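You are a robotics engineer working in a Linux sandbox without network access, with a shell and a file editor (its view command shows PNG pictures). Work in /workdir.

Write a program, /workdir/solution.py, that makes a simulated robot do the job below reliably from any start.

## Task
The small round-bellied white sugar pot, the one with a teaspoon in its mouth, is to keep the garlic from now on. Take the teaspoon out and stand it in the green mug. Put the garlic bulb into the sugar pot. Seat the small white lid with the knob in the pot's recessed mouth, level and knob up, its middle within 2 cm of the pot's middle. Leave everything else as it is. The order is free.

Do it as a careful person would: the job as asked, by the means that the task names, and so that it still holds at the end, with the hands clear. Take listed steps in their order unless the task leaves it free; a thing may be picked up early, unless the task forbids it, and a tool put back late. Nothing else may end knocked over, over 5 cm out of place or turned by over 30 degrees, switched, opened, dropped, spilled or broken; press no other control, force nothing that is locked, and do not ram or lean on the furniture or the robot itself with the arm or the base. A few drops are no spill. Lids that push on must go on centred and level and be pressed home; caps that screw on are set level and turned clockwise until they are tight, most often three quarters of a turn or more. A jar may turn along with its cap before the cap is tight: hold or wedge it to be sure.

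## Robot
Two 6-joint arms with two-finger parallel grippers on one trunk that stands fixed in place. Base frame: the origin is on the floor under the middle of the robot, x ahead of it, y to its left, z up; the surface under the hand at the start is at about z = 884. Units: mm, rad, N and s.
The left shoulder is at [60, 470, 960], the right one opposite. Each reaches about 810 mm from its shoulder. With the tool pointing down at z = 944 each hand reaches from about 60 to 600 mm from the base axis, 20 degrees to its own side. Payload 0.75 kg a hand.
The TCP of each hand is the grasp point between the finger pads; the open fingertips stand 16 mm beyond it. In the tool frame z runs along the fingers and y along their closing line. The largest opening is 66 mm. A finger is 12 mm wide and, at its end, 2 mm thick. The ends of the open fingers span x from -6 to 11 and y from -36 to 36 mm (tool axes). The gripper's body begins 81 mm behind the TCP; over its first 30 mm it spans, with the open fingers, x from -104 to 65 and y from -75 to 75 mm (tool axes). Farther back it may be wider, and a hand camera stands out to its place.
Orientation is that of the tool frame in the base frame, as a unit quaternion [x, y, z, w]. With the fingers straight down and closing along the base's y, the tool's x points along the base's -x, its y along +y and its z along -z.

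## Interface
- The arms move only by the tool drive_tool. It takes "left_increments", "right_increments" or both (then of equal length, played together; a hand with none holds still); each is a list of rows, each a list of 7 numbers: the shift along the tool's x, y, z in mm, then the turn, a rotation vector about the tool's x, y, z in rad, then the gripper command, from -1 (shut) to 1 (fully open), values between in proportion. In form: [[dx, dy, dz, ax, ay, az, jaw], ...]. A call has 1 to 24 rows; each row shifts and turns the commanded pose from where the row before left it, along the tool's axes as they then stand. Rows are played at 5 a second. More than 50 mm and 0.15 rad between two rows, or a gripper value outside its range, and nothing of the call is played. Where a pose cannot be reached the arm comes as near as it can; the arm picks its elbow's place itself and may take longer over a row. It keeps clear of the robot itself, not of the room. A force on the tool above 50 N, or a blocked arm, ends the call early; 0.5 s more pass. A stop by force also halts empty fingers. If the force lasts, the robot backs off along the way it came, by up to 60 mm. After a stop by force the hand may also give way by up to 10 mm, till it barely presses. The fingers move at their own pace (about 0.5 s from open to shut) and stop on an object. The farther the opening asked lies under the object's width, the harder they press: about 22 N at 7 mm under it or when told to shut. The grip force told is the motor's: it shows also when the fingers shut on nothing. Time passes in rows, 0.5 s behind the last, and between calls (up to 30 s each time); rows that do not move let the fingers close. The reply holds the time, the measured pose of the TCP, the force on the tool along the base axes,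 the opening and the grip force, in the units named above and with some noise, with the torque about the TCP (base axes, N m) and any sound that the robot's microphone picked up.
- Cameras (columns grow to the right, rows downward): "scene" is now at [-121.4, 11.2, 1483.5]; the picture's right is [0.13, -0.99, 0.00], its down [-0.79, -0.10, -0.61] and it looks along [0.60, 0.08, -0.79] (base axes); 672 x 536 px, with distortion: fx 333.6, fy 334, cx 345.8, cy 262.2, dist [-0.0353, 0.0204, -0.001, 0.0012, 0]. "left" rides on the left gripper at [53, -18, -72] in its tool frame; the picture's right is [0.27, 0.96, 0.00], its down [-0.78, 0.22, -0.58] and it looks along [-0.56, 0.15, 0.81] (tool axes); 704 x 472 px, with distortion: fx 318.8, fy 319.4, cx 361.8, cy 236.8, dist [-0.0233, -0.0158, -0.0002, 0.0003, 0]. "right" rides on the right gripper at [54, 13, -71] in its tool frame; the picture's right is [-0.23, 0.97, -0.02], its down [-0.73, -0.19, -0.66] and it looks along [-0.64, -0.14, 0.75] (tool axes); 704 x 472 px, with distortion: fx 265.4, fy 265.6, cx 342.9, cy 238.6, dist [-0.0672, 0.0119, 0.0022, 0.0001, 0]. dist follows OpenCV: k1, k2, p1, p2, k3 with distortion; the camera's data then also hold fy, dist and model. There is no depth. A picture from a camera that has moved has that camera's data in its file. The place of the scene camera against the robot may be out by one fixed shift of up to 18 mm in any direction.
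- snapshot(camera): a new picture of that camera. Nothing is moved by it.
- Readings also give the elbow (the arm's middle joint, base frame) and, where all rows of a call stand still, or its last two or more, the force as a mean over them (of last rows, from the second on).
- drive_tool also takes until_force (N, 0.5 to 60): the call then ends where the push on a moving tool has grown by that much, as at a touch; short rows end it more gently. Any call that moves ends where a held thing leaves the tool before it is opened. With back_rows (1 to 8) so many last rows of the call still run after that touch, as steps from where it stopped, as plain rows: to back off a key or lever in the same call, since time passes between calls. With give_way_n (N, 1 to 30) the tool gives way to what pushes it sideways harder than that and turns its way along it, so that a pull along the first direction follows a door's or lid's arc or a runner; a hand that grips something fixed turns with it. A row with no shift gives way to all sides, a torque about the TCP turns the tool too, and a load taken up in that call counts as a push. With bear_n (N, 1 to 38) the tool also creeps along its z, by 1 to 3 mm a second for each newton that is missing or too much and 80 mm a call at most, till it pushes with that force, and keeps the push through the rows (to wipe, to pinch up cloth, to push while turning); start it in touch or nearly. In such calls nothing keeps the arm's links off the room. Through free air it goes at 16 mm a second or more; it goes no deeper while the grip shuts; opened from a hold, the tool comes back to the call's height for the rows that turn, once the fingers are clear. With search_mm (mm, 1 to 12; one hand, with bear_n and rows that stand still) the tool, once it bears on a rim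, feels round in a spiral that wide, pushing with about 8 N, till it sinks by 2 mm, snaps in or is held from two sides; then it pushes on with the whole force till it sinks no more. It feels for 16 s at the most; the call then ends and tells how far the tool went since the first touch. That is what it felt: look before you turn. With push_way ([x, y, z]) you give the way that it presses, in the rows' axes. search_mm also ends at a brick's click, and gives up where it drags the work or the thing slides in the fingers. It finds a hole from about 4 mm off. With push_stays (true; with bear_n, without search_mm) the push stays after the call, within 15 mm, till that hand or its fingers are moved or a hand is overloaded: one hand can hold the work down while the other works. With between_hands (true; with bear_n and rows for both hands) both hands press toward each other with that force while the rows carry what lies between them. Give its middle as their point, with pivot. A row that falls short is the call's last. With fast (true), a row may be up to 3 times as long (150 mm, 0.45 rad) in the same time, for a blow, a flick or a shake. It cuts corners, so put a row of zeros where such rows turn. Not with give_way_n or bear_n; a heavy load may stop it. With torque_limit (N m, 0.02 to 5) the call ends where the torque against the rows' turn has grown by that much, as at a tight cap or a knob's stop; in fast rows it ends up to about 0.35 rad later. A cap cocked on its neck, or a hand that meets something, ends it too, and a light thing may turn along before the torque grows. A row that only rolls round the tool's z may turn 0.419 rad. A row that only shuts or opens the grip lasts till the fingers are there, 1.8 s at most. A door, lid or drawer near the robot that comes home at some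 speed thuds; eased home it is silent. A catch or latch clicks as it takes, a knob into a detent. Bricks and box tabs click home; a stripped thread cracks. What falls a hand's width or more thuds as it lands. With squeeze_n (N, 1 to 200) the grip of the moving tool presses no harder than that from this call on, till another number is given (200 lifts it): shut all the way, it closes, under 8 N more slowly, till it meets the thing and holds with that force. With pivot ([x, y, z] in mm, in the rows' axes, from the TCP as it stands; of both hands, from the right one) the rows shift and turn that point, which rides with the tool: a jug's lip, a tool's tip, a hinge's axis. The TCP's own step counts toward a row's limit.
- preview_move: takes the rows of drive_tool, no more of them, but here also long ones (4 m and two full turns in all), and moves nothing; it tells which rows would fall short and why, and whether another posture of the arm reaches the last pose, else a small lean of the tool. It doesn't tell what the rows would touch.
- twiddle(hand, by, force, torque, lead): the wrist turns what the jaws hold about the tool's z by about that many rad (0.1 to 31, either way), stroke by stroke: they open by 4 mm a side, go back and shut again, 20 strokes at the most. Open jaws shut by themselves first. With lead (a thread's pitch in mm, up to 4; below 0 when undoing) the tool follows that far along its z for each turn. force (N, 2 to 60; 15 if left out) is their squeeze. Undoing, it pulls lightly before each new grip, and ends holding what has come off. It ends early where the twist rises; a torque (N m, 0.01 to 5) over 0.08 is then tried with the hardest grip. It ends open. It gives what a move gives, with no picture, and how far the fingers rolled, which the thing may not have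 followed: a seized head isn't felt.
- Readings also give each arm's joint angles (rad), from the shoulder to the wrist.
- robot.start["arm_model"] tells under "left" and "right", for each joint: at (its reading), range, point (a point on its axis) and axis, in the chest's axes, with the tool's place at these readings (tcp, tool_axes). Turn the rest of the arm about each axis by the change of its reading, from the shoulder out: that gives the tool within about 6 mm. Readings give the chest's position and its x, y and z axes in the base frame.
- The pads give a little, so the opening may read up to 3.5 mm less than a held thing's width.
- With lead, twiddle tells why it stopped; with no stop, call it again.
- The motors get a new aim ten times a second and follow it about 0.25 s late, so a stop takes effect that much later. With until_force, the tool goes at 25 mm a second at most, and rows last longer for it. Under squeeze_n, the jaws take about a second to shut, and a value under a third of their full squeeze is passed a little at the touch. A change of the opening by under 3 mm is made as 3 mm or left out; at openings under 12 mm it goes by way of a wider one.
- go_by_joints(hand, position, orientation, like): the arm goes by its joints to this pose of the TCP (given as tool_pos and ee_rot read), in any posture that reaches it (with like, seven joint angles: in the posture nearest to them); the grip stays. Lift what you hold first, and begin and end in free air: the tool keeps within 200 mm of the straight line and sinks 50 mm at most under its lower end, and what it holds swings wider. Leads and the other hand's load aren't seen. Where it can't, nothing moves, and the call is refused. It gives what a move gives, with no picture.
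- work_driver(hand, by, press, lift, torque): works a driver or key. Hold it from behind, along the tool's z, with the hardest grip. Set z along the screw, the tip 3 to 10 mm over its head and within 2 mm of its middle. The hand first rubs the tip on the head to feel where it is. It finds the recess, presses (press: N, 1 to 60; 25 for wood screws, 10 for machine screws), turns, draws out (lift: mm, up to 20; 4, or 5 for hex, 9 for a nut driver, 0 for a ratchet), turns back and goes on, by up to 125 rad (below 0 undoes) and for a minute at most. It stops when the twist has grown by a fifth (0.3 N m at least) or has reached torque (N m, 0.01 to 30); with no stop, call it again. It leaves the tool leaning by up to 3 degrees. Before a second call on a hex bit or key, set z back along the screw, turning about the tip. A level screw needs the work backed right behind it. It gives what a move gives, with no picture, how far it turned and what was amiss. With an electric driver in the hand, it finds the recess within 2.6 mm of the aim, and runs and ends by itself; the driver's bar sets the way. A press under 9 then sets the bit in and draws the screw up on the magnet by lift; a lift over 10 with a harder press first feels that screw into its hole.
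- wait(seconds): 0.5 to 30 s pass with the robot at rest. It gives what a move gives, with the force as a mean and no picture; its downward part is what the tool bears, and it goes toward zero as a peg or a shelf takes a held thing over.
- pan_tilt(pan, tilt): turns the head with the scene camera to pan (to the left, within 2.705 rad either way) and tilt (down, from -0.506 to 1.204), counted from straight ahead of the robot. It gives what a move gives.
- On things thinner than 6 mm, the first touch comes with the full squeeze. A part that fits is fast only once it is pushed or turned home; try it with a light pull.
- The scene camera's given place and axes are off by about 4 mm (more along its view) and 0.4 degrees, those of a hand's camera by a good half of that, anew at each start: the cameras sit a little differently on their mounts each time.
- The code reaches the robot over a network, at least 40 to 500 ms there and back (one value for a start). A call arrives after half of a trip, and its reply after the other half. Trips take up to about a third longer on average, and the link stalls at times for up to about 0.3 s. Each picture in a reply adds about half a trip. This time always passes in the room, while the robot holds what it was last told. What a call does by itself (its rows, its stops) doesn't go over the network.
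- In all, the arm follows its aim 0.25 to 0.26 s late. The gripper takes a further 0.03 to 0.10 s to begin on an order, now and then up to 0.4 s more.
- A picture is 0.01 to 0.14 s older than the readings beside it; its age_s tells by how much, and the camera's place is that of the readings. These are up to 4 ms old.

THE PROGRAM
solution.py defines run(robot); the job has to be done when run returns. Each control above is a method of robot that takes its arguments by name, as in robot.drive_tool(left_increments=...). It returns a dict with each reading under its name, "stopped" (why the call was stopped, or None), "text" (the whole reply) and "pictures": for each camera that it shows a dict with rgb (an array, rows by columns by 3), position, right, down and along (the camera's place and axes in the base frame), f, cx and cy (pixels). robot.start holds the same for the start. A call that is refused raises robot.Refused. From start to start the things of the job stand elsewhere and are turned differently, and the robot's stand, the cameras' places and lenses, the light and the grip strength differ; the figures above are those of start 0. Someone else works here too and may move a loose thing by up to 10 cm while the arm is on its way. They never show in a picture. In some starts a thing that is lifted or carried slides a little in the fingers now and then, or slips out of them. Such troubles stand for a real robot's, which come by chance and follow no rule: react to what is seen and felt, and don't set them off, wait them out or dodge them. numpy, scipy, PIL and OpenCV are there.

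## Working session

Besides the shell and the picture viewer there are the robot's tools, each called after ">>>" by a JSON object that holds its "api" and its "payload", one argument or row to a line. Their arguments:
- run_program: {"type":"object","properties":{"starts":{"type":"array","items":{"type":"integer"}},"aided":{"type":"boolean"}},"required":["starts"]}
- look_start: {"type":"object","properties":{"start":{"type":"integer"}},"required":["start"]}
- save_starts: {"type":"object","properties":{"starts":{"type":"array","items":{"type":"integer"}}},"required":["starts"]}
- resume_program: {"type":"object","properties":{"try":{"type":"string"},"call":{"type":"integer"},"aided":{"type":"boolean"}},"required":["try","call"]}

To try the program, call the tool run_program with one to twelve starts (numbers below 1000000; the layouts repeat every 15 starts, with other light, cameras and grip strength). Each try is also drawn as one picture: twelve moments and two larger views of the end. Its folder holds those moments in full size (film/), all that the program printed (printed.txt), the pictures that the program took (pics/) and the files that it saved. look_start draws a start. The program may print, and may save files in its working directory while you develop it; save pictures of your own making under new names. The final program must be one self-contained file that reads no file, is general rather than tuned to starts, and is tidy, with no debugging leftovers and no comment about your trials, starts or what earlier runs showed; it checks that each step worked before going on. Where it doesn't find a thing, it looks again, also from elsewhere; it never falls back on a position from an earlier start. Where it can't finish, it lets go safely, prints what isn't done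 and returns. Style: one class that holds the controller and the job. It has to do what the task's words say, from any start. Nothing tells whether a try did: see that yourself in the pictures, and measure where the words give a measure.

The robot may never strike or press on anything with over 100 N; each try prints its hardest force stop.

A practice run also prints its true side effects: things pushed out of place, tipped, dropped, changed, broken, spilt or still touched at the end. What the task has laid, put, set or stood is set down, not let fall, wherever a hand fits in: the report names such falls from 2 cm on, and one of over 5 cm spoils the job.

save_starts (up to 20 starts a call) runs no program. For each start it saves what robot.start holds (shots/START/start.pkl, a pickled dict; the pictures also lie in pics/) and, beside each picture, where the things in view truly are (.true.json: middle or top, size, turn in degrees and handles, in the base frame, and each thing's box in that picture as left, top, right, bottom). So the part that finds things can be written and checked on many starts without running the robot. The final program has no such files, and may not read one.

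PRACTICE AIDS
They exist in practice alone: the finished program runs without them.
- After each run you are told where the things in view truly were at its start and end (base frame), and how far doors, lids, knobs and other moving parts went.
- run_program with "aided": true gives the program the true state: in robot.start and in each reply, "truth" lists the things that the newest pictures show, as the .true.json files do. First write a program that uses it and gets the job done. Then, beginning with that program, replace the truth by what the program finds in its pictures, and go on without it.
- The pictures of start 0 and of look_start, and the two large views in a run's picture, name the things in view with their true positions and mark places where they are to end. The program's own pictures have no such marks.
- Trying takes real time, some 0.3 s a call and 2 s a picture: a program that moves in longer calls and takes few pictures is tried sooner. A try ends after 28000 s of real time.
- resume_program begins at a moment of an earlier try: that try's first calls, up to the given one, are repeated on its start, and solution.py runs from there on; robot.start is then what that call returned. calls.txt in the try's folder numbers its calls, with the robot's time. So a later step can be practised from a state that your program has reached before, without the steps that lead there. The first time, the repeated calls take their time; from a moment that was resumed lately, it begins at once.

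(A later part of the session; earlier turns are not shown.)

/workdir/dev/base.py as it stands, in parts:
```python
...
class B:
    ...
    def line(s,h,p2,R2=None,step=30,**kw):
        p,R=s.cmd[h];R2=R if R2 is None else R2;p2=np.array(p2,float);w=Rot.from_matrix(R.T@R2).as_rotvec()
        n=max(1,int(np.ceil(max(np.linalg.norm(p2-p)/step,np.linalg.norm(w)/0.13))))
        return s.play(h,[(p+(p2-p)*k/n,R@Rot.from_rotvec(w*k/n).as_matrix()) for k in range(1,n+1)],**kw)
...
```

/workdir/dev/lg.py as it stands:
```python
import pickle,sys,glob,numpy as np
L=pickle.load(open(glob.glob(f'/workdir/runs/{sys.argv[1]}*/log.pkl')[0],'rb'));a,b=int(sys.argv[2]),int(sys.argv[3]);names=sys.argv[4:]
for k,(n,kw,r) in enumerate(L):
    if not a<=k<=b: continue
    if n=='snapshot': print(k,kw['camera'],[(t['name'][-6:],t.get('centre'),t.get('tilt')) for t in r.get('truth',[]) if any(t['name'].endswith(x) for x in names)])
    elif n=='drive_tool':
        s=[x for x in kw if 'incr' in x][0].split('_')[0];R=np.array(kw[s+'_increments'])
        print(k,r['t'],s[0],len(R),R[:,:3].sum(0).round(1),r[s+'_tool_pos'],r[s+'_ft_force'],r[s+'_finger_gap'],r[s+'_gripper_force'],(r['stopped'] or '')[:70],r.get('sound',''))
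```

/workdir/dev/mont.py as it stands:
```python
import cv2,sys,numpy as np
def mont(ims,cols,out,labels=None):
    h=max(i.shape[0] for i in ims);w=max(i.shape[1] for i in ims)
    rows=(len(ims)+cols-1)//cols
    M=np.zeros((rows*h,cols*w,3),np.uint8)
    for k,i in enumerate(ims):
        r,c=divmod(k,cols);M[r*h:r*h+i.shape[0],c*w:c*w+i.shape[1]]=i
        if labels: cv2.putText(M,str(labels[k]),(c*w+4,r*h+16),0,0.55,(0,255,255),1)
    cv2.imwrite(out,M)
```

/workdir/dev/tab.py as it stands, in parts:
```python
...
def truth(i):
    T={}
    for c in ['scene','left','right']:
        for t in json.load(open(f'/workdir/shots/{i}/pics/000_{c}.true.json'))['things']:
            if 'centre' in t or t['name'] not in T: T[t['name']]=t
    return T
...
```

```bash
cd /workdir/dev; cat parts/50_see.py
```

```text
    # ------------------------------------------------------------ finding things

    def screened(self, view, names, mouth=None):
        """The view with these things blotted out, all but the mouth of one of them."""
        free, eye = view.free.copy(), view.eye[:3, 3]
        for name in names:
            thing = self.things[name]
            if thing.where == "worktop" and carry(inverse(view.eye), self.place_of(name))[2] > 60:
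                pixels = project(view, outline(SHAPES[name], thing.pose, thing.scale, eye)[0])
                outside, around_mouth = np.ones((2, *free.shape), np.float32)
                blot(outside, pixels)
                if name == mouth:
                    blot(around_mouth, pixels[:len(SHAPES[name][0].points)])
                free *= cv2.erode(outside, None) + cv2.erode(1 - around_mouth, None)
        return Record(**{**vars(view), "free": free})

    def search(self, name, view, place, radius):
        """Where near the place the view best shows a thing standing on the worktop: (agreement, pose)."""
        pose, shifts = pose_of((*place[:2], self.worktop)), patch(radius, 4)
        shifts = shifts[(np.abs(place[:2] + shifts[:, :2] - WORK_MIDDLE[:2]) < WORK_SPAN).all(axis=1)]
        others = [other for other in WALLS if other != name and self.things[other].where == "worktop"]
        view = self.screened(view, others)
        for other in others:
            gaps = np.linalg.norm(pose[:3, 3] + shifts - self.place_of(other), axis=1)
            shifts = shifts[gaps > WALLS[name][0][1] + WALLS[other][0][1] - 22]
        if len(shifts) and (view.camera == "scene" or name == "garlic"):
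            tint = tints(view, SHAPES[name], pose, shifts)
            shifts = shifts[((tint > TINTS[name][0]) & (tint < TINTS[name][1])).all(axis=1)]
        if not len(shifts):
            return 0.0, pose
        scores = agreement(view, SHAPES[name], pose, 1.0, shifts, 3.2)
        return scores.max(), shifted(pose, shifts[scores.argmax()])

    def measure(self, name, view, radius=125):
        """Refines a thing's place by a hand's view, following it if it was moved. False if not seen."""
        thing, shape = self.things[name], SHAPES[name]
        seen = self.screened(view, [thing.where], thing.where) if name == "spoon" and thing.where in WALLS else view
        score, pose = best_fit([seen], shape, [thing.pose], patch(6, 2), thing.scale, doubt(4))
        if name in WALLS and thing.where == "worktop" and (score < 0.55 or not thing.views):
            found = self.search(name, view, self.place_of(name), radius)[1]
            if tilt_of(thing.pose) < 15 * DEG:
                score, pose = max((score, pose), best_fit([view], shape, [found], patch(3, 2), thing.scale, doubt(4)),
                                  key=first_of)
        print("  measure", name, view.camera, pose[:3, 3], pose[:2, 3] - thing.pose[:2, 3], round(score, 2))  # DEV
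        if score < 0.38:
            return False
        if apart(pose[:3, 3], self.place_of(name)) > 2.5:
            thing.pose, thing.views = pose, []
        thing.views = thing.views[-4:] + [seen]
        leeway = thing.leeway if len(thing.views) > 1 else doubt(3)
        thing.pose, thing.scale = fit_outline(thing.views, shape, thing.pose, thing.scale, leeway, (3, 2, 1.5))
        if name == "mug":
            self.find_mug_handle()
        return True

    def find_mug_handle(self):
        """Turns the mug's x axis toward its handle: the green that shows beside its body."""
        mug, turns = self.things["mug"], all_round(6)
        loop = np.array([(52, 0, 79), (62, 0, 76), (70, 0, 66), (71, 0, 52), (66, 0, 38), (55, 0, 29)])
        scores = np.zeros(len(turns))
        for view in mug.views:
            pixels = project(view, self.place_of("mug") + [loop @ axes.T for axes in turns])
            green = sample(view.contrast, pixels)[..., 2] - np.median(view.contrast[..., 2])
            shown = sample(self.screened(view, ["mug"]).free, pixels) > 0.99
            scores += np.mean((green - 0.2).clip(-0.2, 0.2) * shown, axis=1)
        mug.pose = pose_of(self.place_of("mug"), turns[scores.argmax()])

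    def lies(self, name, place, radius):
        """Ways in which a thing may lie near a place: (where, poses, shifts, leeway of the fit)."""
        ground = np.r_[place[:2], self.worktop]
        near = [vessel for vessel in ("pot", "mug") if name in STEPS and self.things[vessel].where
                and apart(place, self.place_of(vessel)) < radius + 60]
        faces = [np.eye(4), pose_of(12 * Z, about_y(-3 * DEG) @ turn(np.pi * X))]
        if name != "spoon":
            yield "worktop", [pose_of(ground)], patch(radius, 3), doubt(3, size=0.01)
        if name == "garlic":
            fallen = [aimed(axes @ about_y(135 * DEG), STEPS[name].core, ground + 24.3 * Z) for axes in all_round(30)]
            yield "worktop", fallen, patch(radius, 3), doubt(3, 0.5, spin=8)
        if name == "spoon":
            flat = [pose_of(ground, axes) @ face for axes in all_round(5) for face in faces]
            yield "worktop", flat, patch(radius, 3), doubt(3, 1, 3, 4)
        for vessel in near:
            foot, (inner, _, top) = self.place_of(vessel), self.things[vessel].scale * np.array(WALLS[vessel][0])
            if name == "spoon":
                tip, chord = np.array([68, 0, 12]), np.array([98.0, 0, 7])
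                leans = [aimed(swung(chord, (inner + out) * X + (9 - top) * Z) @ turn(spin * DEG * unit(chord)),
                               tip, (out, 0, 9)) for out in (-8, 6, 17, 27) for spin in (0, 90, 180, 270)]
                standing = [pose_of(foot, axes) @ lean for axes in all_round(9) for lean in leans]
                yield vessel, standing, patch(9, 3), doubt(4, 2, 8, 15)
                if vessel == "pot":
                    across = [shifted(pose, foot - ground + (top - 3) * Z) for pose in flat]
                    yield "rim", across, patch(30, 3), doubt(3, 2, 2, 4)
            elif (name, vessel) == ("garlic", "pot"):
                yield vessel, [pose_of(foot + 10 * Z)], patch(14, 2), doubt(3, 3)
            elif (name, vessel) == ("lid", "pot"):
                tilts = [np.eye(3)] + [turn(tilt * DEG * axes[0]) for tilt in (9, 18) for axes in all_round(45)]
                yield vessel, [pose_of(foot + (top - 4) * Z, axes) for axes in tilts], patch(36, 3), doubt(3, 4, 8)

    def recognise(self, name, views, place, radius):
        """Finds how a thing lies near the place. False if the views don't show it."""
        thing, found = self.things[name], []
        for where, poses, shifts, leeway in self.lies(name, place, radius):
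            seen = views
            if where == "worktop":
                seen = [self.screened(view, [other for other in WALLS if other != name]) for view in views]
            elif where in WALLS and name != "lid":
                seen = [self.screened(view, [where], where) for view in views]
            if (name, where) == ("garlic", "pot"):
                seen = [max(seen, key=lambda view: unit(view.eye[:3, 3] - poses[0][:3, 3])[2])]
            score, pose = best_fit(seen, SHAPES[name], poses, shifts, thing.scale, leeway)
            if name == "garlic":
                tint = [tints(view, SHAPES[name], pose, np.zeros((1, 3)))[0] for view in seen]
                print("    tint", np.array(tint).tolist() and np.round(tint, 2).ravel())  # DEV
                score *= where == "pot" or any(((t > TINTS[name][0]) & (t < TINTS[name][1])).all() for t in tint)
            found.append((score, where, pose, seen, leeway))
        score, where, pose, seen, leeway = max(found, key=first_of)
        print("  recognise", name, [(f[1], round(float(f[0]), 2)) for f in found], pose[:3, 3] - self.worktop * Z, "tilt", round(tilt_of(pose) / DEG, 1))  # DEV
        if score < 0.4:
            return False
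        thing.where, thing.pose, thing.views, thing.leeway = where, pose, seen, leeway
        return True

    def examine(self, name, place, radius, side=None):
        """Looks at a place from above and from the side, and tells whether the thing is there."""
        side = side or min(SIDES, key=lambda side: apart(place, self.arms[side].shoulder))
        self.park(OTHER[side])
        sign = np.copysign(1, self.arms[side].sense * self.joints(side)[5])
        views = [self.look(side) for roll, swing in ((172, 12), (90, 0), (10, -12))
                 if self.vantage(side, place, sign * roll, sign * swing)]
        for vessel, view in product(("pot", "mug"), views):
            if self.things[vessel].where and apart(place, self.place_of(vessel)) < 90:
                self.measure(vessel, view, 20)
        return bool(views) and self.recognise(name, views, place, radius)

    def overview(self):
        for side in SIDES:
            self.park(side)
        return self.look("scene")

    def greatest_change(self, view):
        """The place on the worktop where the scene most differs from its first picture, known things aside."""
        change = blur(view.tone - self.first_scene.tone, 0.9)
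        change = np.linalg.norm(change - blur(change, 12), axis=-1)
        change *= cv2.erode(self.screened(view, WALLS).free * self.first_scene.free, np.ones((7, 7)))
        places = patch(560, 6) + WORK_MIDDLE + (self.worktop + 8) * Z
        places = places[(np.abs(places - WORK_MIDDLE)[:, :2] < WORK_SPAN).all(axis=1)]
        return places[sample(blur((change - 0.12).clip(0, 0.3), 9), project(view, places)).argmax()]

    def leads(self, name):
        """Places at which to look for a lost thing, the likeliest first, each with a radius."""
        view = self.overview()
        for guess in range(3):
            if name == "spoon":
                place, radius = self.greatest_change(view), 75
            else:
                place, radius = self.search(name, view, WORK_MIDDLE, 560)[1][:3, 3] + 30 * Z, 55
            print("  lead", name, place)  # DEV
            yield place, radius
            blot(view.free, project(view, place + ring(55, 0, 0).points))
            for vessel in ("pot", "mug")[:1 + (name == "spoon")]:
                if guess == 0 and name in STEPS and self.things[vessel].where:
                    yield self.place_of(vessel) + 55 * Z, 120
        for x, y in product((-80, 70), range(-300, 301, 150)):
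            yield WORK_MIDDLE + (x, y, self.worktop + 60), 110

    def find(self, name):
        self.things[name].where = None
        if not any(self.examine(name, *lead) for lead in self.leads(name)):
            raise LookupError(f"the {name} is nowhere to be seen")

    def survey(self):
        """Finds the worktop and the things, and calibrates both arms while looking them over."""
        for side, sign in zip(SIDES, (1, -1)):
            for y in (200, 280):
                self.travel(side, pose_of((310, sign * y, self.cruise), leaning(0, 3 * DEG, 0)))
                self.look(side, learn=True)
        self.calibrate()
        print("worktop", self.worktop, len(self.links))  # DEV
        self.readings.update(self.robot.pan_tilt(pan=0.0, tilt=0.8))
        scene = self.overview()
        for name in TINTS:
            score, self.things[name].pose = self.search(name, scene, WORK_MIDDLE, 560)
            self.things[name].where = "worktop" if score > 0.2 else None
            print("scene", name, self.place_of(name), round(score, 2))  # DEV
        seen = []
        for side, tour in TOURS.items():
            seen += [(name, self.look(side, learn=True)) for name, roll, swing in tour
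                     if self.vantage(side, self.place_of(name) + 0.7 * WALLS[name][0][2] * Z, roll, swing)]
            self.park(side)
            self.calibrate()
        print("worktop", self.worktop, len(self.links))  # DEV
        offsets = []
        for name in TINTS:
            thing = self.things[name]
            thing.pose[2, 3], thing.leeway = self.worktop, doubt(3, size=0.02)
            for view in (view for faced, view in seen if faced == name and thing.where):
                self.measure(name, view)
            thing.where = "worktop" if len(thing.views) > 1 else None
            if thing.where:
                offsets.append(self.place_of(name) - self.search(name, scene, self.place_of(name), 50)[1][:3, 3])
        self.scene_shift = np.median(offsets or [0 * Z], axis=0)
        print("scene shift", np.round(offsets, 1).tolist(), [round(float(t.scale), 3) for t in self.things.values()], "handle", bearing(self.things["mug"].pose[:, 0]) / DEG)  # DEV
        scene.eye = shifted(scene.eye, self.scene_shift)
        for name in TINTS:
            if not self.things[name].where:
                self.find(name)
        self.first_scene = self.screened(scene, WALLS)
        blot(self.first_scene.free, project(scene, self.place_of("pot") + ring(78, 68, 0).points))
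        self.spare_places = [first + share * (second - first) for share in np.linspace(0, 1, 7)
                             for first, second in combinations(map(self.place_of, WALLS), 2)]
        pot = self.things["pot"]
        self.things["spoon"].scale = pot.scale
        self.recognise("spoon", pot.views[-3:], self.place_of("pot"), 0)

    def check_scene(self):
        """Looks again at any standing thing that is no longer where it was."""
        view = self.overview()
        for name in TINTS:
            thing = self.things[name]
            if thing.where == "worktop" and tilt_of(thing.pose) < 15 * DEG:
                here = self.search(name, view, self.place_of(name), 12)[0]
                there, pose = self.search(name, view, self.place_of(name), 130)
                print("  check", name, round(here, 2), round(there, 2), pose[:2, 3] - thing.pose[:2, 3])  # DEV
                if there > max(here + 0.12, 0.3):
                    thing.pose, thing.views = pose, []
                    if not self.examine(name, pose[:3, 3] + 35 * Z, 40):
                        self.find(name)
```

```bash
cd /workdir/dev; cat parts/60_job.py; cat build.sh tail.py
```

```text
    # ------------------------------------------------------------ choosing grips

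    def grips(self, name, side):
        """Ways to grip the thing where it lies, as (cost, tool pose)."""
        thing = self.things[name]
        if name == "spoon":
            for along, angle, roll, cant in product((-57, -46, -36, -27), range(-105, 106, 10), (0, np.pi), (0, 8, -8)):
                axes = thing.pose[:3, :3] @ turn(cant * DEG * X) @ about_y((90 + angle) * DEG) @ about_z(roll)
                pose = aimed(axes, PINCH, carry(thing.pose, thing.scale * np.r_[along, 0, np.interp(along, *SPOON_ARCH)]))
                lift = max(self.worktop - 0.5 - carry(pose, hand_points(FULL_GAP)[:8])[:, 2].min(), 0)
                if abs(angle) > 30 and axes[2, 2] < -0.2 and lift < 6:
                    unseen = axes[:, 0] @ thing.pose[:3, 0] < 0
                    yield (abs(abs(angle) - 55) + abs(cant) + (57 + along) / 2 + 6 * lift + 25 * unseen,
                           shifted(pose, lift * Z))
            return
        place = carry(thing.pose, thing.scale * np.array({"lid": (0, 0, 31), "garlic": STEPS["garlic"].core}[name]))
        tipped = swung(Z, thing.pose[:3, 2]) if name == "lid" else np.eye(3)
        for lean, swing in product(range(15, 61, 5), range(-72, 73, 12)):
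            axes = tipped @ leaning(self.outward(side, place) + swing * DEG, lean * DEG)
            yield abs(lean - 27) + abs(swing) / 5 + 30 * abs(axes[:, 1] @ thing.pose[:3, 2]), aimed(axes, PINCH, place)

    def settings(self, name, side):
        """Poses in which the thing may be let go at its goal, as (cost, pose)."""
        step = STEPS[name]
        foot, scale = self.place_of(step.goal), self.things[step.goal].scale
        if name == "spoon":
            poses = [(20 - abs(tilt), aimed(axes @ about_y((90 - tilt) * DEG), step.core, foot))
                     for axes in all_round(12) for tilt in (-20, -10, 0, 7, 14, 20)]
            return [(cost, shifted(pose, (foot[2] + 10 - carry(pose, BULKS[name])[:, 2].min()) * Z)) for cost, pose in poses]
        if name == "lid":
            return [(0, pose_of(foot + 61 * scale * Z, axes)) for axes in all_round(6)]
        across = about_z(self.outward(side, foot))[:, 1]
        return [(2 * rise + tip, aimed(turn(-tip * DEG * across) @ axes @ self.things[name].pose[:3, :3], step.core,
                                       foot + (64 * scale + rise) * Z))
                for axes in all_round(8) for rise in range(0, 15, 2) for tip in (0, 10, 20)]

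    def spare_settings(self, name, side):
        """Poses in which the thing may be laid on free worktop, as (cost, pose)."""
        walls = self.walls(side)[1:]
        for place, axes in product(self.spare_places, all_round(30)):
            pose = pose_of(place + 3 * Z, axes)
            if clearance(carry(pose, BULKS[name]), walls) > 30:
                askew = 1 - axes[:, 0] @ about_z(self.outward("left", place))[:, 0]
                yield abs(place[1] - 40) / 5 + 40 * askew * (name == "spoon"), pose

    def workable(self, side, pose, *ways):
        """The posture at the pose, if the arm can also go from there along each of the ways."""
        posture = self.posture(side, pose)
        if posture is not None and all(unbroken([posture, self.posture(side, shifted(pose, way), 0.7)]) for way in ways):
            return posture
        return None

    def choose_setting(self, name, side, settings, hold, start, rise):
        """The cheapest setting that the arm reaches with the hand clear: (cost, pose), or None."""
        step, walls, best = STEPS[name], self.walls(side, name), None
        width = self.gap(side) if self.held_by(side) else step.widths[1] - 5
        for cost, pose in sorted(settings, key=first_of):
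            if best and cost >= best[0]:
                break
            tool = pose @ inverse(hold)
            posture = self.workable(side, tool, rise * Z)
            if posture is None:
                continue
            cost += 2 * abs(posture[5] - start[5]) + strain(posture) + 40 * max(tool[2, 2] + 0.7, 0)
            if (not best or cost < best[0]) and clearance(carry(tool, hand_points(round(width + step.loosen))), walls) > 0:
                best = cost, pose
        return best

    def choose_grip(self, name):
        """The cheapest grip, if possible one from which the thing can go straight to its goal: (side, pose)."""
        thing, step, options = self.things[name], STEPS[name], []
        for handicap, side in sorted((apart(self.place_of(name), arm.shoulder) / 10, side) for side, arm in self.arms.items()):
            walls, settings = self.walls(side, name), self.settings(name, side)
            for cost, pose in sorted(self.grips(name, side), key=first_of):
                if options and cost + handicap + 10 > min(options, key=first_of)[0]:
                    break
                posture = self.workable(side, pose, -65 * pose[:3, 2], self.way_out(name))
                if posture is None:
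                    continue
                hand = carry(pose, hand_points(OPENING[name]))
                room = min(clearance(np.r_[hand, hand - 30 * pose[:3, 2], hand - 65 * pose[:3, 2]], walls[1:]),
                           clearance(hand[hand_points(OPENING[name])[:, 2] < -30], walls[:1]))
                if room > 3:
                    setting = self.choose_setting(name, side, settings, inverse(pose) @ thing.pose, posture, step.rise)
                    cost += handicap + strain(posture) + 2 * max(15 - room, 0) + (setting[0] if setting else 200)
                    options.append((cost, side, pose))
        if not options:
            raise RuntimeError(f"no grip reaches the {name}")
        return min(options, key=first_of)[1:]

    def way_out(self, name):
        """The lift that frees a thing from where it lies."""
        return (70 if (name, self.things[name].where) == ("spoon", "pot") else 22) * Z

    # ------------------------------------------------------------ handling

    def approach(self, name):
        """Brings the open fingers close to the thing, looking on the way: (side, the grip's pose)."""
        thing = self.things[name]
        for _ in range(4):
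            side, pose = self.choose_grip(name)
            planned, hold = self.place_of(name), inverse(pose) @ thing.pose
            print("  grip", side, "lean", round(180 - tilt_of(pose) / DEG), self.posture(side, pose) / DEG)  # DEV
            self.park(OTHER[side])
            self.travel(side, shifted(pose, -65 * pose[:3, 2]))
            for near in (False, True):
                if near:
                    if OPENING[name] < FULL_GAP:
                        self.set_gap(side, OPENING[name])
                    self.glide(side, shifted(pose, -25 * pose[:3, 2]))
                if not self.measure(name, self.look(side)):
                    thing.where = None
                    raise RuntimeError(f"the {name} is not where it was")
                pose = thing.pose @ inverse(hold)
                if apart(planned, self.place_of(name)) > 6:
                    self.withdraw(side)
                    break
            else:
                return side, pose
        raise RuntimeError(f"the {name} does not stay put")

    def pick_up(self, name):
        thing, step = self.things[name], STEPS[name]
        side, pose = self.approach(name)
        self.glide(side, shifted(pose, 5 * Z), 8)
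        self.settle(side, pose, PINCH)
        lift, thing.where = self.way_out(name), None
        if not step.widths[0] < self.set_gap(side, 0) < step.widths[1]:
            raise RuntimeError(f"the fingers missed the {name}")
        print("  gap", self.gap(side))  # DEV
        thing.where, thing.hold = side, inverse(self.tool(side)) @ thing.pose
        self.glide(side, shifted(pose, lift), 8)
        return side

    def check_hold(self, name, side, views):
        """Measures how the thing now sits in the fingers, for it may have slid."""
        thing, tool = self.things[name], self.tool(side)
        pivot = pose_of(PINCH)
        poses = [tool @ nudged(pivot, np.r_[0 * Y, angle * DEG * Y]) @ inverse(pivot) @ thing.hold
                 for angle in {"spoon": range(-40, 41, 2), "lid": range(-24, 25, 6), "garlic": [0]}[name]]
        leeway = doubt(2, 2) if name == "garlic" else doubt(2, 2, 3, 3)
        score, pose = best_fit(views, SHAPES[name], poses, patch(8, 2) @ tool[:3, [0, 2, 1]].T, thing.scale, leeway)
        print("  hold", round(score, 2), twist_to(inverse(tool) @ pose, thing.hold) / np.r_[1, 1, 1, DEG, DEG, DEG], self.gap(side))  # DEV
        if score > 0.25:
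            thing.hold = inverse(tool) @ pose

    def deliver(self, name, side):
        """Carries the held thing over its goal, checks both with the two hands' cameras, and sets it in."""
        thing, step, watching = self.things[name], STEPS[name], False
        for _ in range(4):
            setting = self.choose_setting(name, side, self.settings(name, side), thing.hold, self.joints(side), step.rise)
            if setting is None:
                raise RuntimeError(f"this grip cannot bring the {name} to the {step.goal}")
            goal = setting[1] @ inverse(thing.hold)
            if watching and np.linalg.norm(twist_to(shifted(goal, step.rise * Z), self.tool(side)) * LEVERS) < 25:
                print("  set lean", round(180 - tilt_of(goal) / DEG), "z", setting[1][2, 3] - self.worktop)  # DEV
                return self.set_down(name, side, goal, step.rise - 18)
            self.park(OTHER[side])
            if name == "spoon":
                self.travel(side, shifted(goal, step.rise * Z), 22)
            else:
                self.carry_low(side, shifted(goal, step.rise * Z))
            mouth = self.place_of(step.goal) + (WALLS[step.goal][0][2] + 10) * Z
            watching = self.vantage(OTHER[side], mouth, 0, 0, 38, 130)
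            view = self.look(OTHER[side] if watching else "scene")
            if not self.measure(step.goal, view):
                self.things[step.goal].views = []
                raise RuntimeError(f"the {step.goal} is not where it was")
            self.check_hold(name, side, [view][:watching] + [self.look(side)])
            watching = True
        raise RuntimeError(f"the {name} does not come over the {step.goal}")

    def set_down(self, name, side, goal, entry):
        """Lines the held thing up at the entry height, lowers it, lets go and withdraws."""
        thing, step = self.things[name], STEPS[name]
        core = carry(thing.hold, step.core)
        self.glide(side, shifted(goal, (entry + 3) * Z), 8)
        self.settle(side, shifted(goal, entry * Z), core, 4.0 if name == "spoon" else 1.0)
        if entry > 20:
            self.glide(side, shifted(goal, 8 * Z))
        self.settle(side, goal, core, 1.8, 3)
        thing.where, thing.pose = None, self.tool(side) @ thing.hold
        self.set_gap(side, self.gap(side) + step.loosen)
        self.withdraw(side)

    def withdraw(self, side):
        """Lifts the empty fingers off what they were at, draws them back and opens them."""
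        for way in (18 * Z, -45 * self.tool(side)[:3, 2] + 8 * Z):
            postures = self.straight(side, shifted(self.tool(side), way))
            if postures:
                self.follow(side, postures, 12)
        if self.gap(side) < FULL_GAP - 2:
            self.set_gap(side, FULL_GAP)

    def free_hands(self):
        """Lays what is still held on the worktop, and gets both hands clear."""
        for side in SIDES:
            for name in self.held_by(side):
                thing = self.things[name]
                if self.gap(side) < 1.5:
                    thing.where = None
                    continue
                self.park(OTHER[side])
                setting = self.choose_setting(name, side, self.spare_settings(name, side), thing.hold, self.joints(side), 25)
                if setting is None:
                    raise RuntimeError(f"there is no room to lay the {name} down")
                goal = setting[1] @ inverse(thing.hold)
                self.carry_low(side, shifted(goal, 25 * Z))
                self.set_down(name, side, goal, 8)
            if self.gap(side) < FULL_GAP - 2:
                self.set_gap(side, self.gap(side) + 12)
            if self.tool(side)[2, 3] < self.worktop + 200 or self.gap(side) < FULL_GAP - 2:
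                self.withdraw(side)

    # ------------------------------------------------------------ the job

    def is_done(self, name):
        thing = self.things[name]
        if thing.where != STEPS[name].goal:
            return False
        offset = self.place_of(name) - self.place_of("pot")
        return name != "lid" or (np.hypot(*offset[:2]) < 7 and tilt_of(thing.pose) < 5 * DEG
                                 and offset[2] < 63 * self.things["pot"].scale)

    def bring(self, name):
        """Does one step of the job, starting over whenever something goes amiss."""
        step = STEPS[name]
        for _ in range(8):
            print("==", name, self.readings["t"])  # DEV
            try:
                self.free_hands()
                self.check_scene()
                if not self.things[step.goal].views:
                    self.find(step.goal)
                if not self.things[name].where:
                    self.find(name)
                if not self.is_done(name):
                    side = self.pick_up(name)
                    self.deliver(name, side)
                    self.examine(name, self.place_of(step.goal) + WALLS[step.goal][0][2] * Z, 0, side)
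                if self.is_done(name):
                    return
            except (RuntimeError, self.robot.Refused) as trouble:
                print(f"Starting over with the {name}: {trouble}")
        raise LookupError(f"the {name} would not go into the {step.goal}")

    def work(self):
        try:
            self.survey()
            for name in STEPS:
                self.bring(name)
        except (LookupError, RuntimeError, self.robot.Refused) as trouble:
            print(f"Giving up: {trouble}")
        for tidy in (self.free_hands, lambda: self.park("left"), lambda: self.park("right")):
            try:
                tidy()
            except (RuntimeError, self.robot.Refused) as trouble:
                print(f"Could not clear the hands: {trouble}")
        left = [f"the {name} is not in the {step.goal}" for name, step in STEPS.items() if not self.is_done(name)]
        print("Not done: " + "; ".join(left) if left else "Done.")


def run(robot):
    Job(robot).work()
#!/bin/bash
cd /workdir/dev
if [ "$1" = final ]; then cat parts/*.py | grep -v '# DEV' > ../solution.py; else cat parts/*.py $1 tail.py > ../solution.py; fi
python -m py_compile ../solution.py && wc -l ../solution.py


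import pickle, time, traceback
np.set_printoptions(precision=2, suppress=True, linewidth=170)
_run = run
class Spy:
    def __init__(s, robot):
        s.robot = robot; s.start = robot.start; s.Refused = robot.Refused; s.log = [('start', {}, s.slim(robot.start))]
    def slim(s, r):
        return {**r, 'pictures': {c: {k: v for k, v in p.items() if k != 'rgb'} for c, p in r.get('pictures', {}).items()}}
    def __getattr__(s, name):
        def call(**kw):
            r = getattr(s.robot, name)(**kw); s.log.append((name, kw, s.slim(r)))
            if name == 'snapshot': print('[%d %s]' % (len(s.log) - 1, kw['camera']), end=' ')
            return r
        return call
def run(robot):
    import io, contextlib
    spy = Spy(robot); out = io.StringIO(); t = time.process_time()
    try:
        with contextlib.redirect_stdout(out): _run(spy)
    except Exception: out.write(traceback.format_exc()); print(traceback.format_exc()[-600:])
    open('out.txt', 'w').write(out.getvalue()); pickle.dump(spy.log, open('log.pkl', 'wb')); print('cpu', round(time.process_time() - t))
```

```bash
cd /workdir; python dev/lg.py 013_start2 10 60 mug | cut -c1-220; cat runs/013_start2/printed.txt | tail -20
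```

```text
10 12.4 l 7 [ -3.6 188.8 -26.2] [301.6, 474.6, 1201.8] [10.2, -1.5, 12.5] 65.9 0.1  
11 14.4 r 7 [   0.3 -192.   -23.6] [303.1, -476.5, 1196.5] [10.9, 1.3, 13.0] 65.9 0.0  
12 scene [('mug', None, None)]
13 19.1 l 15 [ -69.4 -308.5  243.4] [439.6, 134.2, 1047.1] [-11.6, 10.5, -3.8] 65.9 0.1  
14 left [('mug', None, None), ('mug', [615.0, 100.0, 973.0], 0)]
15 23.3 l 16 [-79.  -98.3  10.6] [569.2, 126.2, 1085.6] [-22.1, 11.5, -10.1] 65.9 0.1  
16 left [('mug', None, None), ('mug', [615.0, 100.0, 973.0], 0)]
17 25.6 l 7 [ 88.5 127.5  65.3] [474.7, -5.0, 1049.2] [-23.0, 23.0, -11.8] 65.9 0.0  
18 left [('mug', None, None), ('mug', [615.0, 100.0, 973.0], 0)]
19 29.3 l 14 [ 19.5  16.3 -17.7] [451.7, -10.7, 1042.0] [20.0, -24.0, 7.2] 65.9 0.0  
20 left [('mug', None, None), ('mug', [615.0, 100.0, 973.0], 0)]
21 32.0 l 9 [-113.3   92.3  -34.5] [543.1, 105.9, 1080.7] [1.1, -1.4, -8.7] 65.9 0.1  
22 left [('mug', None, None), ('mug', [615.0, 100.0, 973.0], 0)]
23 36.1 l 16 [ -33.6 -118.5   43.6] [462.8, 0.7, 1050.7] [-1.3, 1.8, 2.1] 65.9 0.0  
24 left [('mug', None, None), ('mug', [615.0, 100.0, 973.0], 0)]
25 38.3 l 6 [ 92.5 -46.7 -52.4] [461.0, 114.3, 1047.2] [14.4, -15.3, 5.4] 65.9 0.0  
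26 left [('mug', None, None), ('mug', [615.0, 100.0, 973.0], 0)]
27 41.0 l 9 [66.1 64.8 28. ] [550.5, 100.4, 1093.3] [-19.5, 20.2, -12.2] 65.9 0.1  
28 left [('mug', None, None), ('mug', [615.0, 100.0, 973.0], 0)]
29 43.2 l 6 [-103.9    1.   -13.3] [460.5, 86.1, 1026.5] [15.0, -18.1, 3.6] 65.9 0.0  
30 left [('mug', None, None), ('mug', [615.0, 100.0, 973.0], 0)]
31 49.0 l 24 [ 298.6 -167.2 -182. ] [364.7, 434.4, 1187.8] [12.2, -3.4, 9.6] 65.9 0.1  
32 50.9 l 6 [ 63.   18.4 -30.1] [302.9, 471.2, 1205.8] [7.8, -1.0, 5.3] 65.9 0.2  
33 54.2 r 11 [-73.4 170.7 211.7] [458.3, -292.8, 1043.4] [2.4, 0.1, 8.2] 65.9 0.1  
34 right [('mug', None, None), ('mug', [615.0, 100.0, 973.0], 0)]
35 58.3 r 16 [-17.9  30.6  18.4] [496.4, -291.7, 1035.4] [-15.3, -4.3, -4.8] 65.9 0.1  
36 right [('mug', None, None), ('mug', [615.0, 100.0, 973.0], 0)]
37 61.0 r 9 [ 181.9 -114.8   58.6] [467.7, -72.5, 1054.0] [-18.3, -14.9, -10.6] 65.9 0.0  
38 right [('mug', None, None), ('mug', [615.0, 100.0, 973.0], 0)]
39 64.9 r 14 [ 12.7 -17.8 -14.8] [446.6, -72.8, 1047.5] [15.5, 15.1, 4.9] 65.9 0.0  
40 right [('mug', None, None), ('mug', [615.0, 100.0, 973.0], 0)]
41 67.7 r 9 [ -52.4 -185.4  -43.3] [450.3, -276.1, 1045.0] [13.8, 10.8, 4.6] 65.9 0.1  
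42 right [('mug', None, None), ('mug', [615.0, 100.0, 973.0], 0)]
43 72.1 r 17 [-145.5  104.1   48.2] [452.9, -83.1, 1048.3] [-14.1, -15.0, -9.0] 65.9 0.0  
44 right [('mug', None, None), ('mug', [615.0, 100.0, 973.0], 0)]
45 75.9 r 14 [-12.8 -18.3   0.3] [450.8, -58.8, 1054.5] [-9.9, -13.8, -6.2] 65.9 0.0  
46 right [('mug', None, None), ('mug', [615.0, 100.0, 973.0], 0)]
47 78.7 r 9 [ 45.4 212.1  -2.7] [493.4, -265.3, 1039.9] [15.3, 10.8, 6.1] 65.9 0.0  
48 right [('mug', None, None), ('mug', [615.0, 100.0, 973.0], 0)]
49 84.5 r 24 [ 209.4  119.3 -176.2] [320.9, -470.0, 1185.9] [2.8, 1.5, -6.5] 65.9 0.1  
50 85.8 r 3 [ 21.   -4.6 -13.3] [297.5, -476.7, 1195.9] [2.0, 1.7, -7.9] 65.9 0.0  
51 scene [('mug', None, None)]
52 92.7 l 21 [  77.  -200.3  305.5] [574.7, 112.3, 1030.9] [-22.8, 15.4, -6.9] 65.9 0.1  
53 left [('mug', None, None), ('mug', [615.0, 99.0, 973.0], 0)]
54 96.1 l 13 [ 21.2  18.  -38. ] [549.6, 96.3, 1040.7] [20.8, -15.3, 3.9] 65.9 0.1  
55 left [('mug', None, None), ('mug', [613.0, 87.0, 973.0], 0)]
56 99.3 l 12 [ 3.6  8.9 -9.6] [538.7, 104.4, 1046.2] [22.7, -19.7, 8.2] 65.9 0.1  
57 left [('mug', None, None), ('mug', [613.0, 87.0, 973.0], 0)]
58 105.6 l 2 [-3.9 -2.1 -1.7] [537.9, 105.5, 1071.4] [-19.8, 17.4, -10.1] 65.9 0.0  
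59 107.5 l 6 [-12.1  -0.4 -67.6] [518.4, 113.7, 1108.9] [1.5, -0.3, -9.3] 65.9 0.1  
60 111.0 l 14 [ 195.6  333.5 -177.7] [297.7, 468.0, 1202.9] [11.0, -1.6, 10.7] 65.9 0.0  
cpu 24
```

```bash
cd /workdir; python dev/lg.py 013_start4 56 78 spoon | cut -c1-260; cat dev/lg.py dev/rp.py dev/pm.py
```

```text
56 left [('aspoon', [386.0, -27.0, 978.0], 1)]
57 104.4 l 3 [ 2.7  1.3 21.3] [388.5, 40.7, 980.2] [-10.9, 11.3, -1.3] 39.9 0.0  
58 105.3 l 1 [-4.4  1.   5.6] [389.5, 38.0, 978.4] [3.6, -2.0, 6.8] 39.9 0.1  
59 106.2 l 1 [-3.8  1.3  1.7] [388.2, 38.8, 974.9] [2.6, -2.6, 5.2] 39.9 0.0  
60 107.0 l 1 [ 1.3 -0.9 -1.9] [387.6, 40.5, 973.7] [-8.9, 8.0, -0.8] 39.9 0.1  
61 107.9 l 1 [ 1.  -1.  -0.4] [388.7, 40.0, 974.0] [1.4, 0.4, 3.8] 39.9 0.0  
62 110.1 l 6 [0. 0. 0.] [388.6, 39.6, 974.2] [-6.9, 6.9, -0.3] 8.4 27.5  
63 111.4 l 3 [ 18.5   3.6 -32.1] [386.8, 39.9, 988.6] [-0.8, 0.2, -9.1] 8.4 27.4  
64 113.8 l 24 [ -99.4  -31.2 -145.9] [415.7, 52.9, 1020.3] [-6.3, 6.0, -3.6] 0.0 21.5 stopped in row 6 (left hand): the held thing left the tool; the comman 
65 116.0 l 4 [0. 0. 0.] [415.7, 52.9, 1020.3] [-7.2, 6.0, -4.2] 12.2 0.2  
66 117.1 l 2 [ 12.5  -5.2 -22.9] [415.1, 53.0, 1034.9] [-6.4, 5.4, -8.5] 12.2 0.1  
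67 119.0 l 6 [  1.2  -1.5 -53.1] [415.9, 75.9, 1077.0] [-2.5, -1.3, -8.7] 12.2 0.0  
68 121.7 l 7 [0. 0. 0.] [415.9, 76.2, 1077.6] [-2.4, 1.4, -2.2] 66.1 0.1  
69 125.2 l 14 [ -73.8  294.4 -231.2] [290.8, 478.4, 1182.9] [9.9, -1.8, 10.2] 66.1 0.0  
70 scene [('aspoon', [387.0, -17.0, 978.0], 12)]
71 scene [('aspoon', [387.0, -17.0, 978.0], 12)]
72 131.2 l 23 [  -6.1 -214.5  285.2] [641.1, 260.1, 1005.3] [-26.4, 9.1, -8.7] 66.1 0.1  
73 left [('aspoon', [387.0, -17.0, 978.0], 12)]
74 135.0 l 14 [ 10.1  22.1 -85.1] [593.9, 264.1, 1060.0] [15.0, -5.9, 1.9] 66.1 0.1  
75 left [('aspoon', [387.0, -17.0, 978.0], 12)]
76 138.3 l 12 [-16.5  -4.5  71.5] [633.1, 267.1, 1019.4] [-8.4, 3.4, 0.2] 66.1 0.1  
77 left [('aspoon', [387.0, -17.0, 978.0], 12)]
78 148.9 l 14 [ 297.4  188.3 -250.4] [293.5, 478.5, 1179.3] [11.3, -2.3, 10.0] 66.1 0.1  
import pickle,sys,glob,numpy as np
L=pickle.load(open(glob.glob(f'/workdir/runs/{sys.argv[1]}*/log.pkl')[0],'rb'));a,b=int(sys.argv[2]),int(sys.argv[3]);names=sys.argv[4:]
for k,(n,kw,r) in enumerate(L):
    if not a<=k<=b: continue
    if n=='snapshot': print(k,kw['camera'],[(t['name'][-6:],t.get('centre'),t.get('tilt')) for t in r.get('truth',[]) if any(t['name'].endswith(x) for x in names)])
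    elif n=='drive_tool':
        s=[x for x in kw if 'incr' in x][0].split('_')[0];R=np.array(kw[s+'_increments'])
        print(k,r['t'],s[0],len(R),R[:,:3].sum(0).round(1),r[s+'_tool_pos'],r[s+'_ft_force'],r[s+'_finger_gap'],r[s+'_gripper_force'],(r['stopped'] or '')[:70],r.get('sound',''))
import pickle,glob,cv2,numpy as np,sys,importlib.util
from mont import mont
np.set_printoptions(precision=2,suppress=True,linewidth=170)
def module(path):
    sp=importlib.util.spec_from_file_location('m',path);m=importlib.util.module_from_spec(sp);sp.loader.exec_module(m);return m
def current():
    open('/workdir/dev/sol.py','w').write(''.join(open(f).read() for f in sorted(glob.glob('/workdir/dev/parts/*.py'))));return module('/workdir/dev/sol.py')
class End(BaseException): pass
class Replay:
    class Refused(Exception): pass
    def __init__(s,run,stop=10**9):
        s.dir=glob.glob(f'/workdir/runs/{run}*')[0];s.all=pickle.load(open(s.dir+'/log.pkl','rb'));s.start=s.all[0][2];s.log=s.all[:1];s.stop=stop
        s.files=dict(zip([k for k,l in enumerate(s.all) if l[0]=='snapshot'],sorted((f for f in glob.glob(s.dir+'/pics/*.png') if '/000_' not in f),key=lambda f:int(f.split('/')[-1].split('_')[0]))))
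    def own(s): return module(s.dir+'/solution.py')
    def reply(s,k):
        r=s.all[k][2]
        for p in r.get('pictures',{}).values(): p['rgb']=cv2.imread(s.files[k])[:,:,::-1]
        return r
    def __getattr__(s,name):
        def call(**kw):
            k=len(s.log)
            if k>=len(s.all) or k>s.stop or s.all[k][0]!=name: raise End(k)
            s.log.append(s.all[k]);return s.reply(k)
        return call
    def view(s,job,k,**kw):
        for l in s.all[1:k]:
            if 'left_tool_pos' in l[2]: job.readings.update(l[2])
        s.log=s.all[:k];s.stop=10**9;return job.look(s.all[k][1]['camera'],**kw)
def img(v): return np.uint8((np.exp(v.tone)-12).clip(0,255).round())[:,:,::-1].copy()
import sys,glob,cv2
sys.path.insert(0,'/workdir/dev')
from mont import mont
d=glob.glob(f'/workdir/runs/{sys.argv[1]}*')[0];cols=int(sys.argv[2]);F=sorted(f for f in glob.glob(d+'/pics/*.png') if '/000_' not in f)
import pickle
L=pickle.load(open(d+'/log.pkl','rb'));idx=[k for k,l in enumerate(L) if l[0]=='snapshot']
M=dict(zip(idx,F));want=[]
for a in sys.argv[3:]:
    if '-' in a: lo,hi=map(int,a.split('-'));want+=[k for k in idx if lo<=k<=hi]
    else: want.append(int(a))
w=min(704,1800//cols)
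mont([cv2.resize(i:=cv2.imread(M[k]),(w,w*i.shape[0]//i.shape[1]),interpolation=cv2.INTER_AREA) for k in want],cols,'/workdir/dev/m0.png',want)
```

```bash
cd /workdir; python dev/pm.py 013_start4 3 12 71 73-77
```

```text
(no output)
```

View /workdir/dev/m0.png

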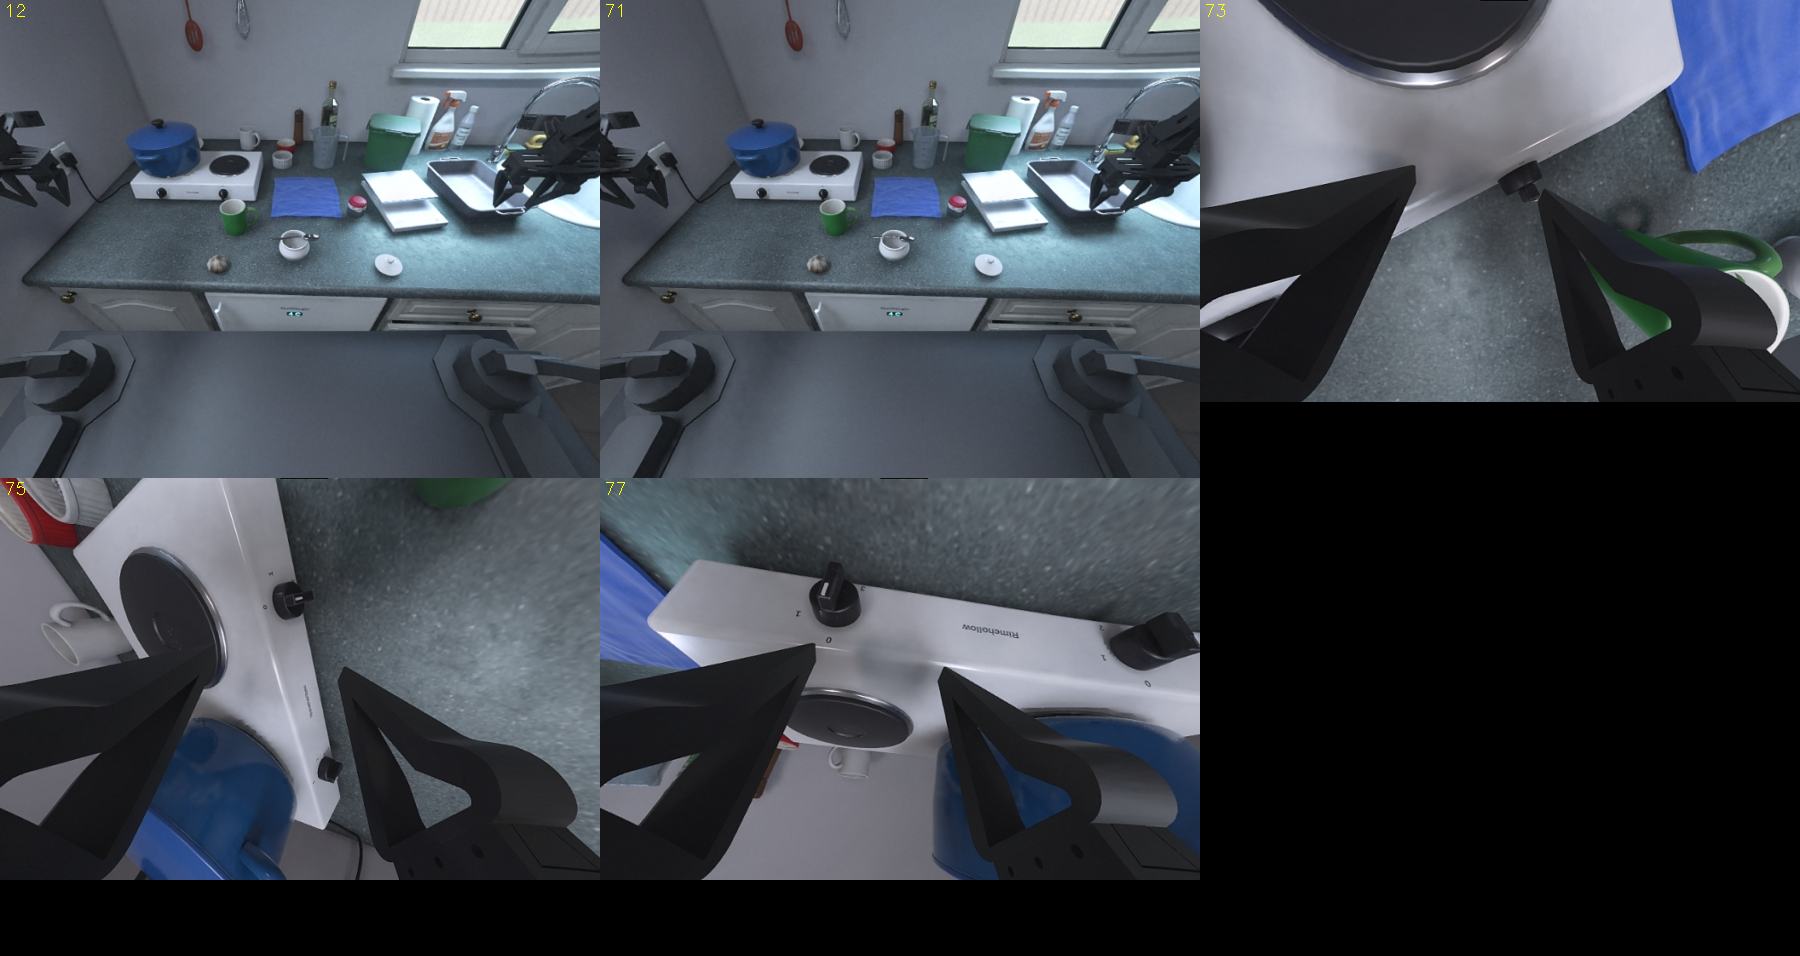

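```bash
cd /workdir/dev; cat tab.py; python - <<'E'
from tab import *
import json,glob
t=truth(4)
for k,v in (t.items() if isinstance(t,dict) else enumerate(t)): print(k,v)
E
```

```text
import json,pickle,sys,numpy as np,glob
def truth(i):
    T={}
    for c in ['scene','left','right']:
        for t in json.load(open(f'/workdir/shots/{i}/pics/000_{c}.true.json'))['things']:
            if 'centre' in t or t['name'] not in T: T[t['name']]=t
    return T
if __name__=='__main__':
  ids=sorted(int(p.split('/')[1]) for p in glob.glob('shots/*'))
  for i in ids[:15]:
    t=dict(truth(i).get('mug')); t.pop('box',0); t.pop('name'); print(i,list(t.values()))
  for i in ids:
    d=pickle.load(open(f'shots/{i}/start.pkl','rb'))
    P=d['pictures']
    print(i,np.int_(d['left_tool_pos']),np.int_(d['right_tool_pos']),d['left_ee_rot'],d['head pan, tilt'],np.int_(P['scene']['position']),[(int(P[c]['f'])) for c in P],[P[c]['model'][0] for c in P])
teaspoon {'name': 'teaspoon', 'centre': [386.0, -27.0, 978.0], 'size': [140.0, 29.0, 14.0], 'yaw': -92.0, 'tilt': 1, 'foot_top_z': [970.0, 987.0], 'handles': [[386.0, -8.0, 978.0]], 'box': [360, 208, 421, 228]}
mug {'name': 'mug', 'centre': [499.0, 144.0, 955.0], 'size': [116.0, 78.0, 95.0], 'yaw': -82.0, 'tilt': 0, 'foot_top_z': [908.0, 1003.0], 'handles': [[506.0, 91.0, 963.0]]}
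garlic bulb {'name': 'garlic bulb', 'centre': [333.0, 193.0, 933.0], 'size': [56.0, 56.0, 51.0], 'yaw': 104.0, 'tilt': 0, 'foot_top_z': [908.0, 959.0], 'box': [564, 87, 638, 145]}
sugar bowl {'name': 'sugar bowl', 'centre': [386.0, -27.0, 940.0], 'size': [89.0, 89.0, 65.0], 'yaw': -92.0, 'tilt': 0, 'foot_top_z': [908.0, 973.0], 'box': [377, 163, 445, 235]}
sugar bowl lid {'name': 'sugar bowl lid', 'centre': [338.0, -301.0, 926.0], 'size': [78.0, 78.0, 36.0], 'yaw': -76.0, 'tilt': 0, 'foot_top_z': [908.0, 944.0], 'handles': [[338.0, -301.0, 939.0]], 'box': [184, 167, 240, 218]}
dial {'name': 'dial', 'centre': [579.0, -251.0, 955.0], 'moves': 'turns', 'axis': [0.0, 0.0, -1.0], 'pivot': [579.0, -251.0, 947.0], 'now': 0.0, 'shut_open': [0.0, 355.0], 'box': [276, 297, 310, 326]}
kitchen timer {'name': 'kitchen timer', 'centre': [579.0, -251.0, 925.0], 'size': [62.0, 62.0, 34.0], 'yaw': -67.0, 'tilt': 0, 'foot_top_z': [908.0, 942.0], 'box': [278, 284, 311, 308]}
right hot plate heat dial {'name': 'right hot plate heat dial', 'centre': [635.0, 226.0, 951.0], 'handles': [[636.0, 226.0, 951.0]], 'moves': 'turns', 'axis': [-0.98, 0.04, 0.18], 'pivot': [645.0, 226.0, 949.0], 'now': 210.0, 'shut_open': [210.0, 0.0], 'box': [541, 298, 565, 308]}
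```

```bash
cd /workdir/dev; cat > topv.py <<'E'
# top-down rectified scene views of the 15 layouts with job things
from tab import *
import cv2
from mont import mont
out=[]
for i in range(15):
    d=pickle.load(open(f'/workdir/shots/{i}/start.pkl','rb'));p=d['pictures']['scene'];T=truth(i);z=T['mug']['foot_top_z'][0]
    xs=np.arange(950,250,-2.4);ys=np.arange(560,-560,-2.4)
    P=np.dstack([*np.meshgrid(xs,ys,indexing='ij'),np.full((len(xs),len(ys)),z)])
    R=np.array([p['right'],p['down'],p['along']]);L=(P-p['position'])@R.T
    uv=L[...,:2]/L[...,2:]*p['f']+(p['cx'],p['cy'])
    im=cv2.remap(p['rgb'][:,:,::-1],np.float32(uv),None,cv2.INTER_LINEAR)
    xm=max(T[n]['centre'][0] for n in ('mug','garlic bulb','sugar bowl','sugar bowl lid'))
    cv2.line(im,(0,int((950-xm)/2.4)),(600,int((950-xm)/2.4)),(0,255,255),1)
    out.append(im)
mont(out,4,'m0.png',list(range(15)))
E
python topv.py
```

```text
Traceback (most recent call last):
  File "/workdir/dev/topv.py", line 7, in <module>
    d=pickle.load(open(f'/workdir/shots/{i}/start.pkl','rb'));p=d['pictures']['scene'];T=truth(i);z=T['mug']['foot_top_z'][0]
                                                                                                    ~~~~~~~~^^^^^^^^^^^^^^
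KeyError: 'foot_top_z'
```

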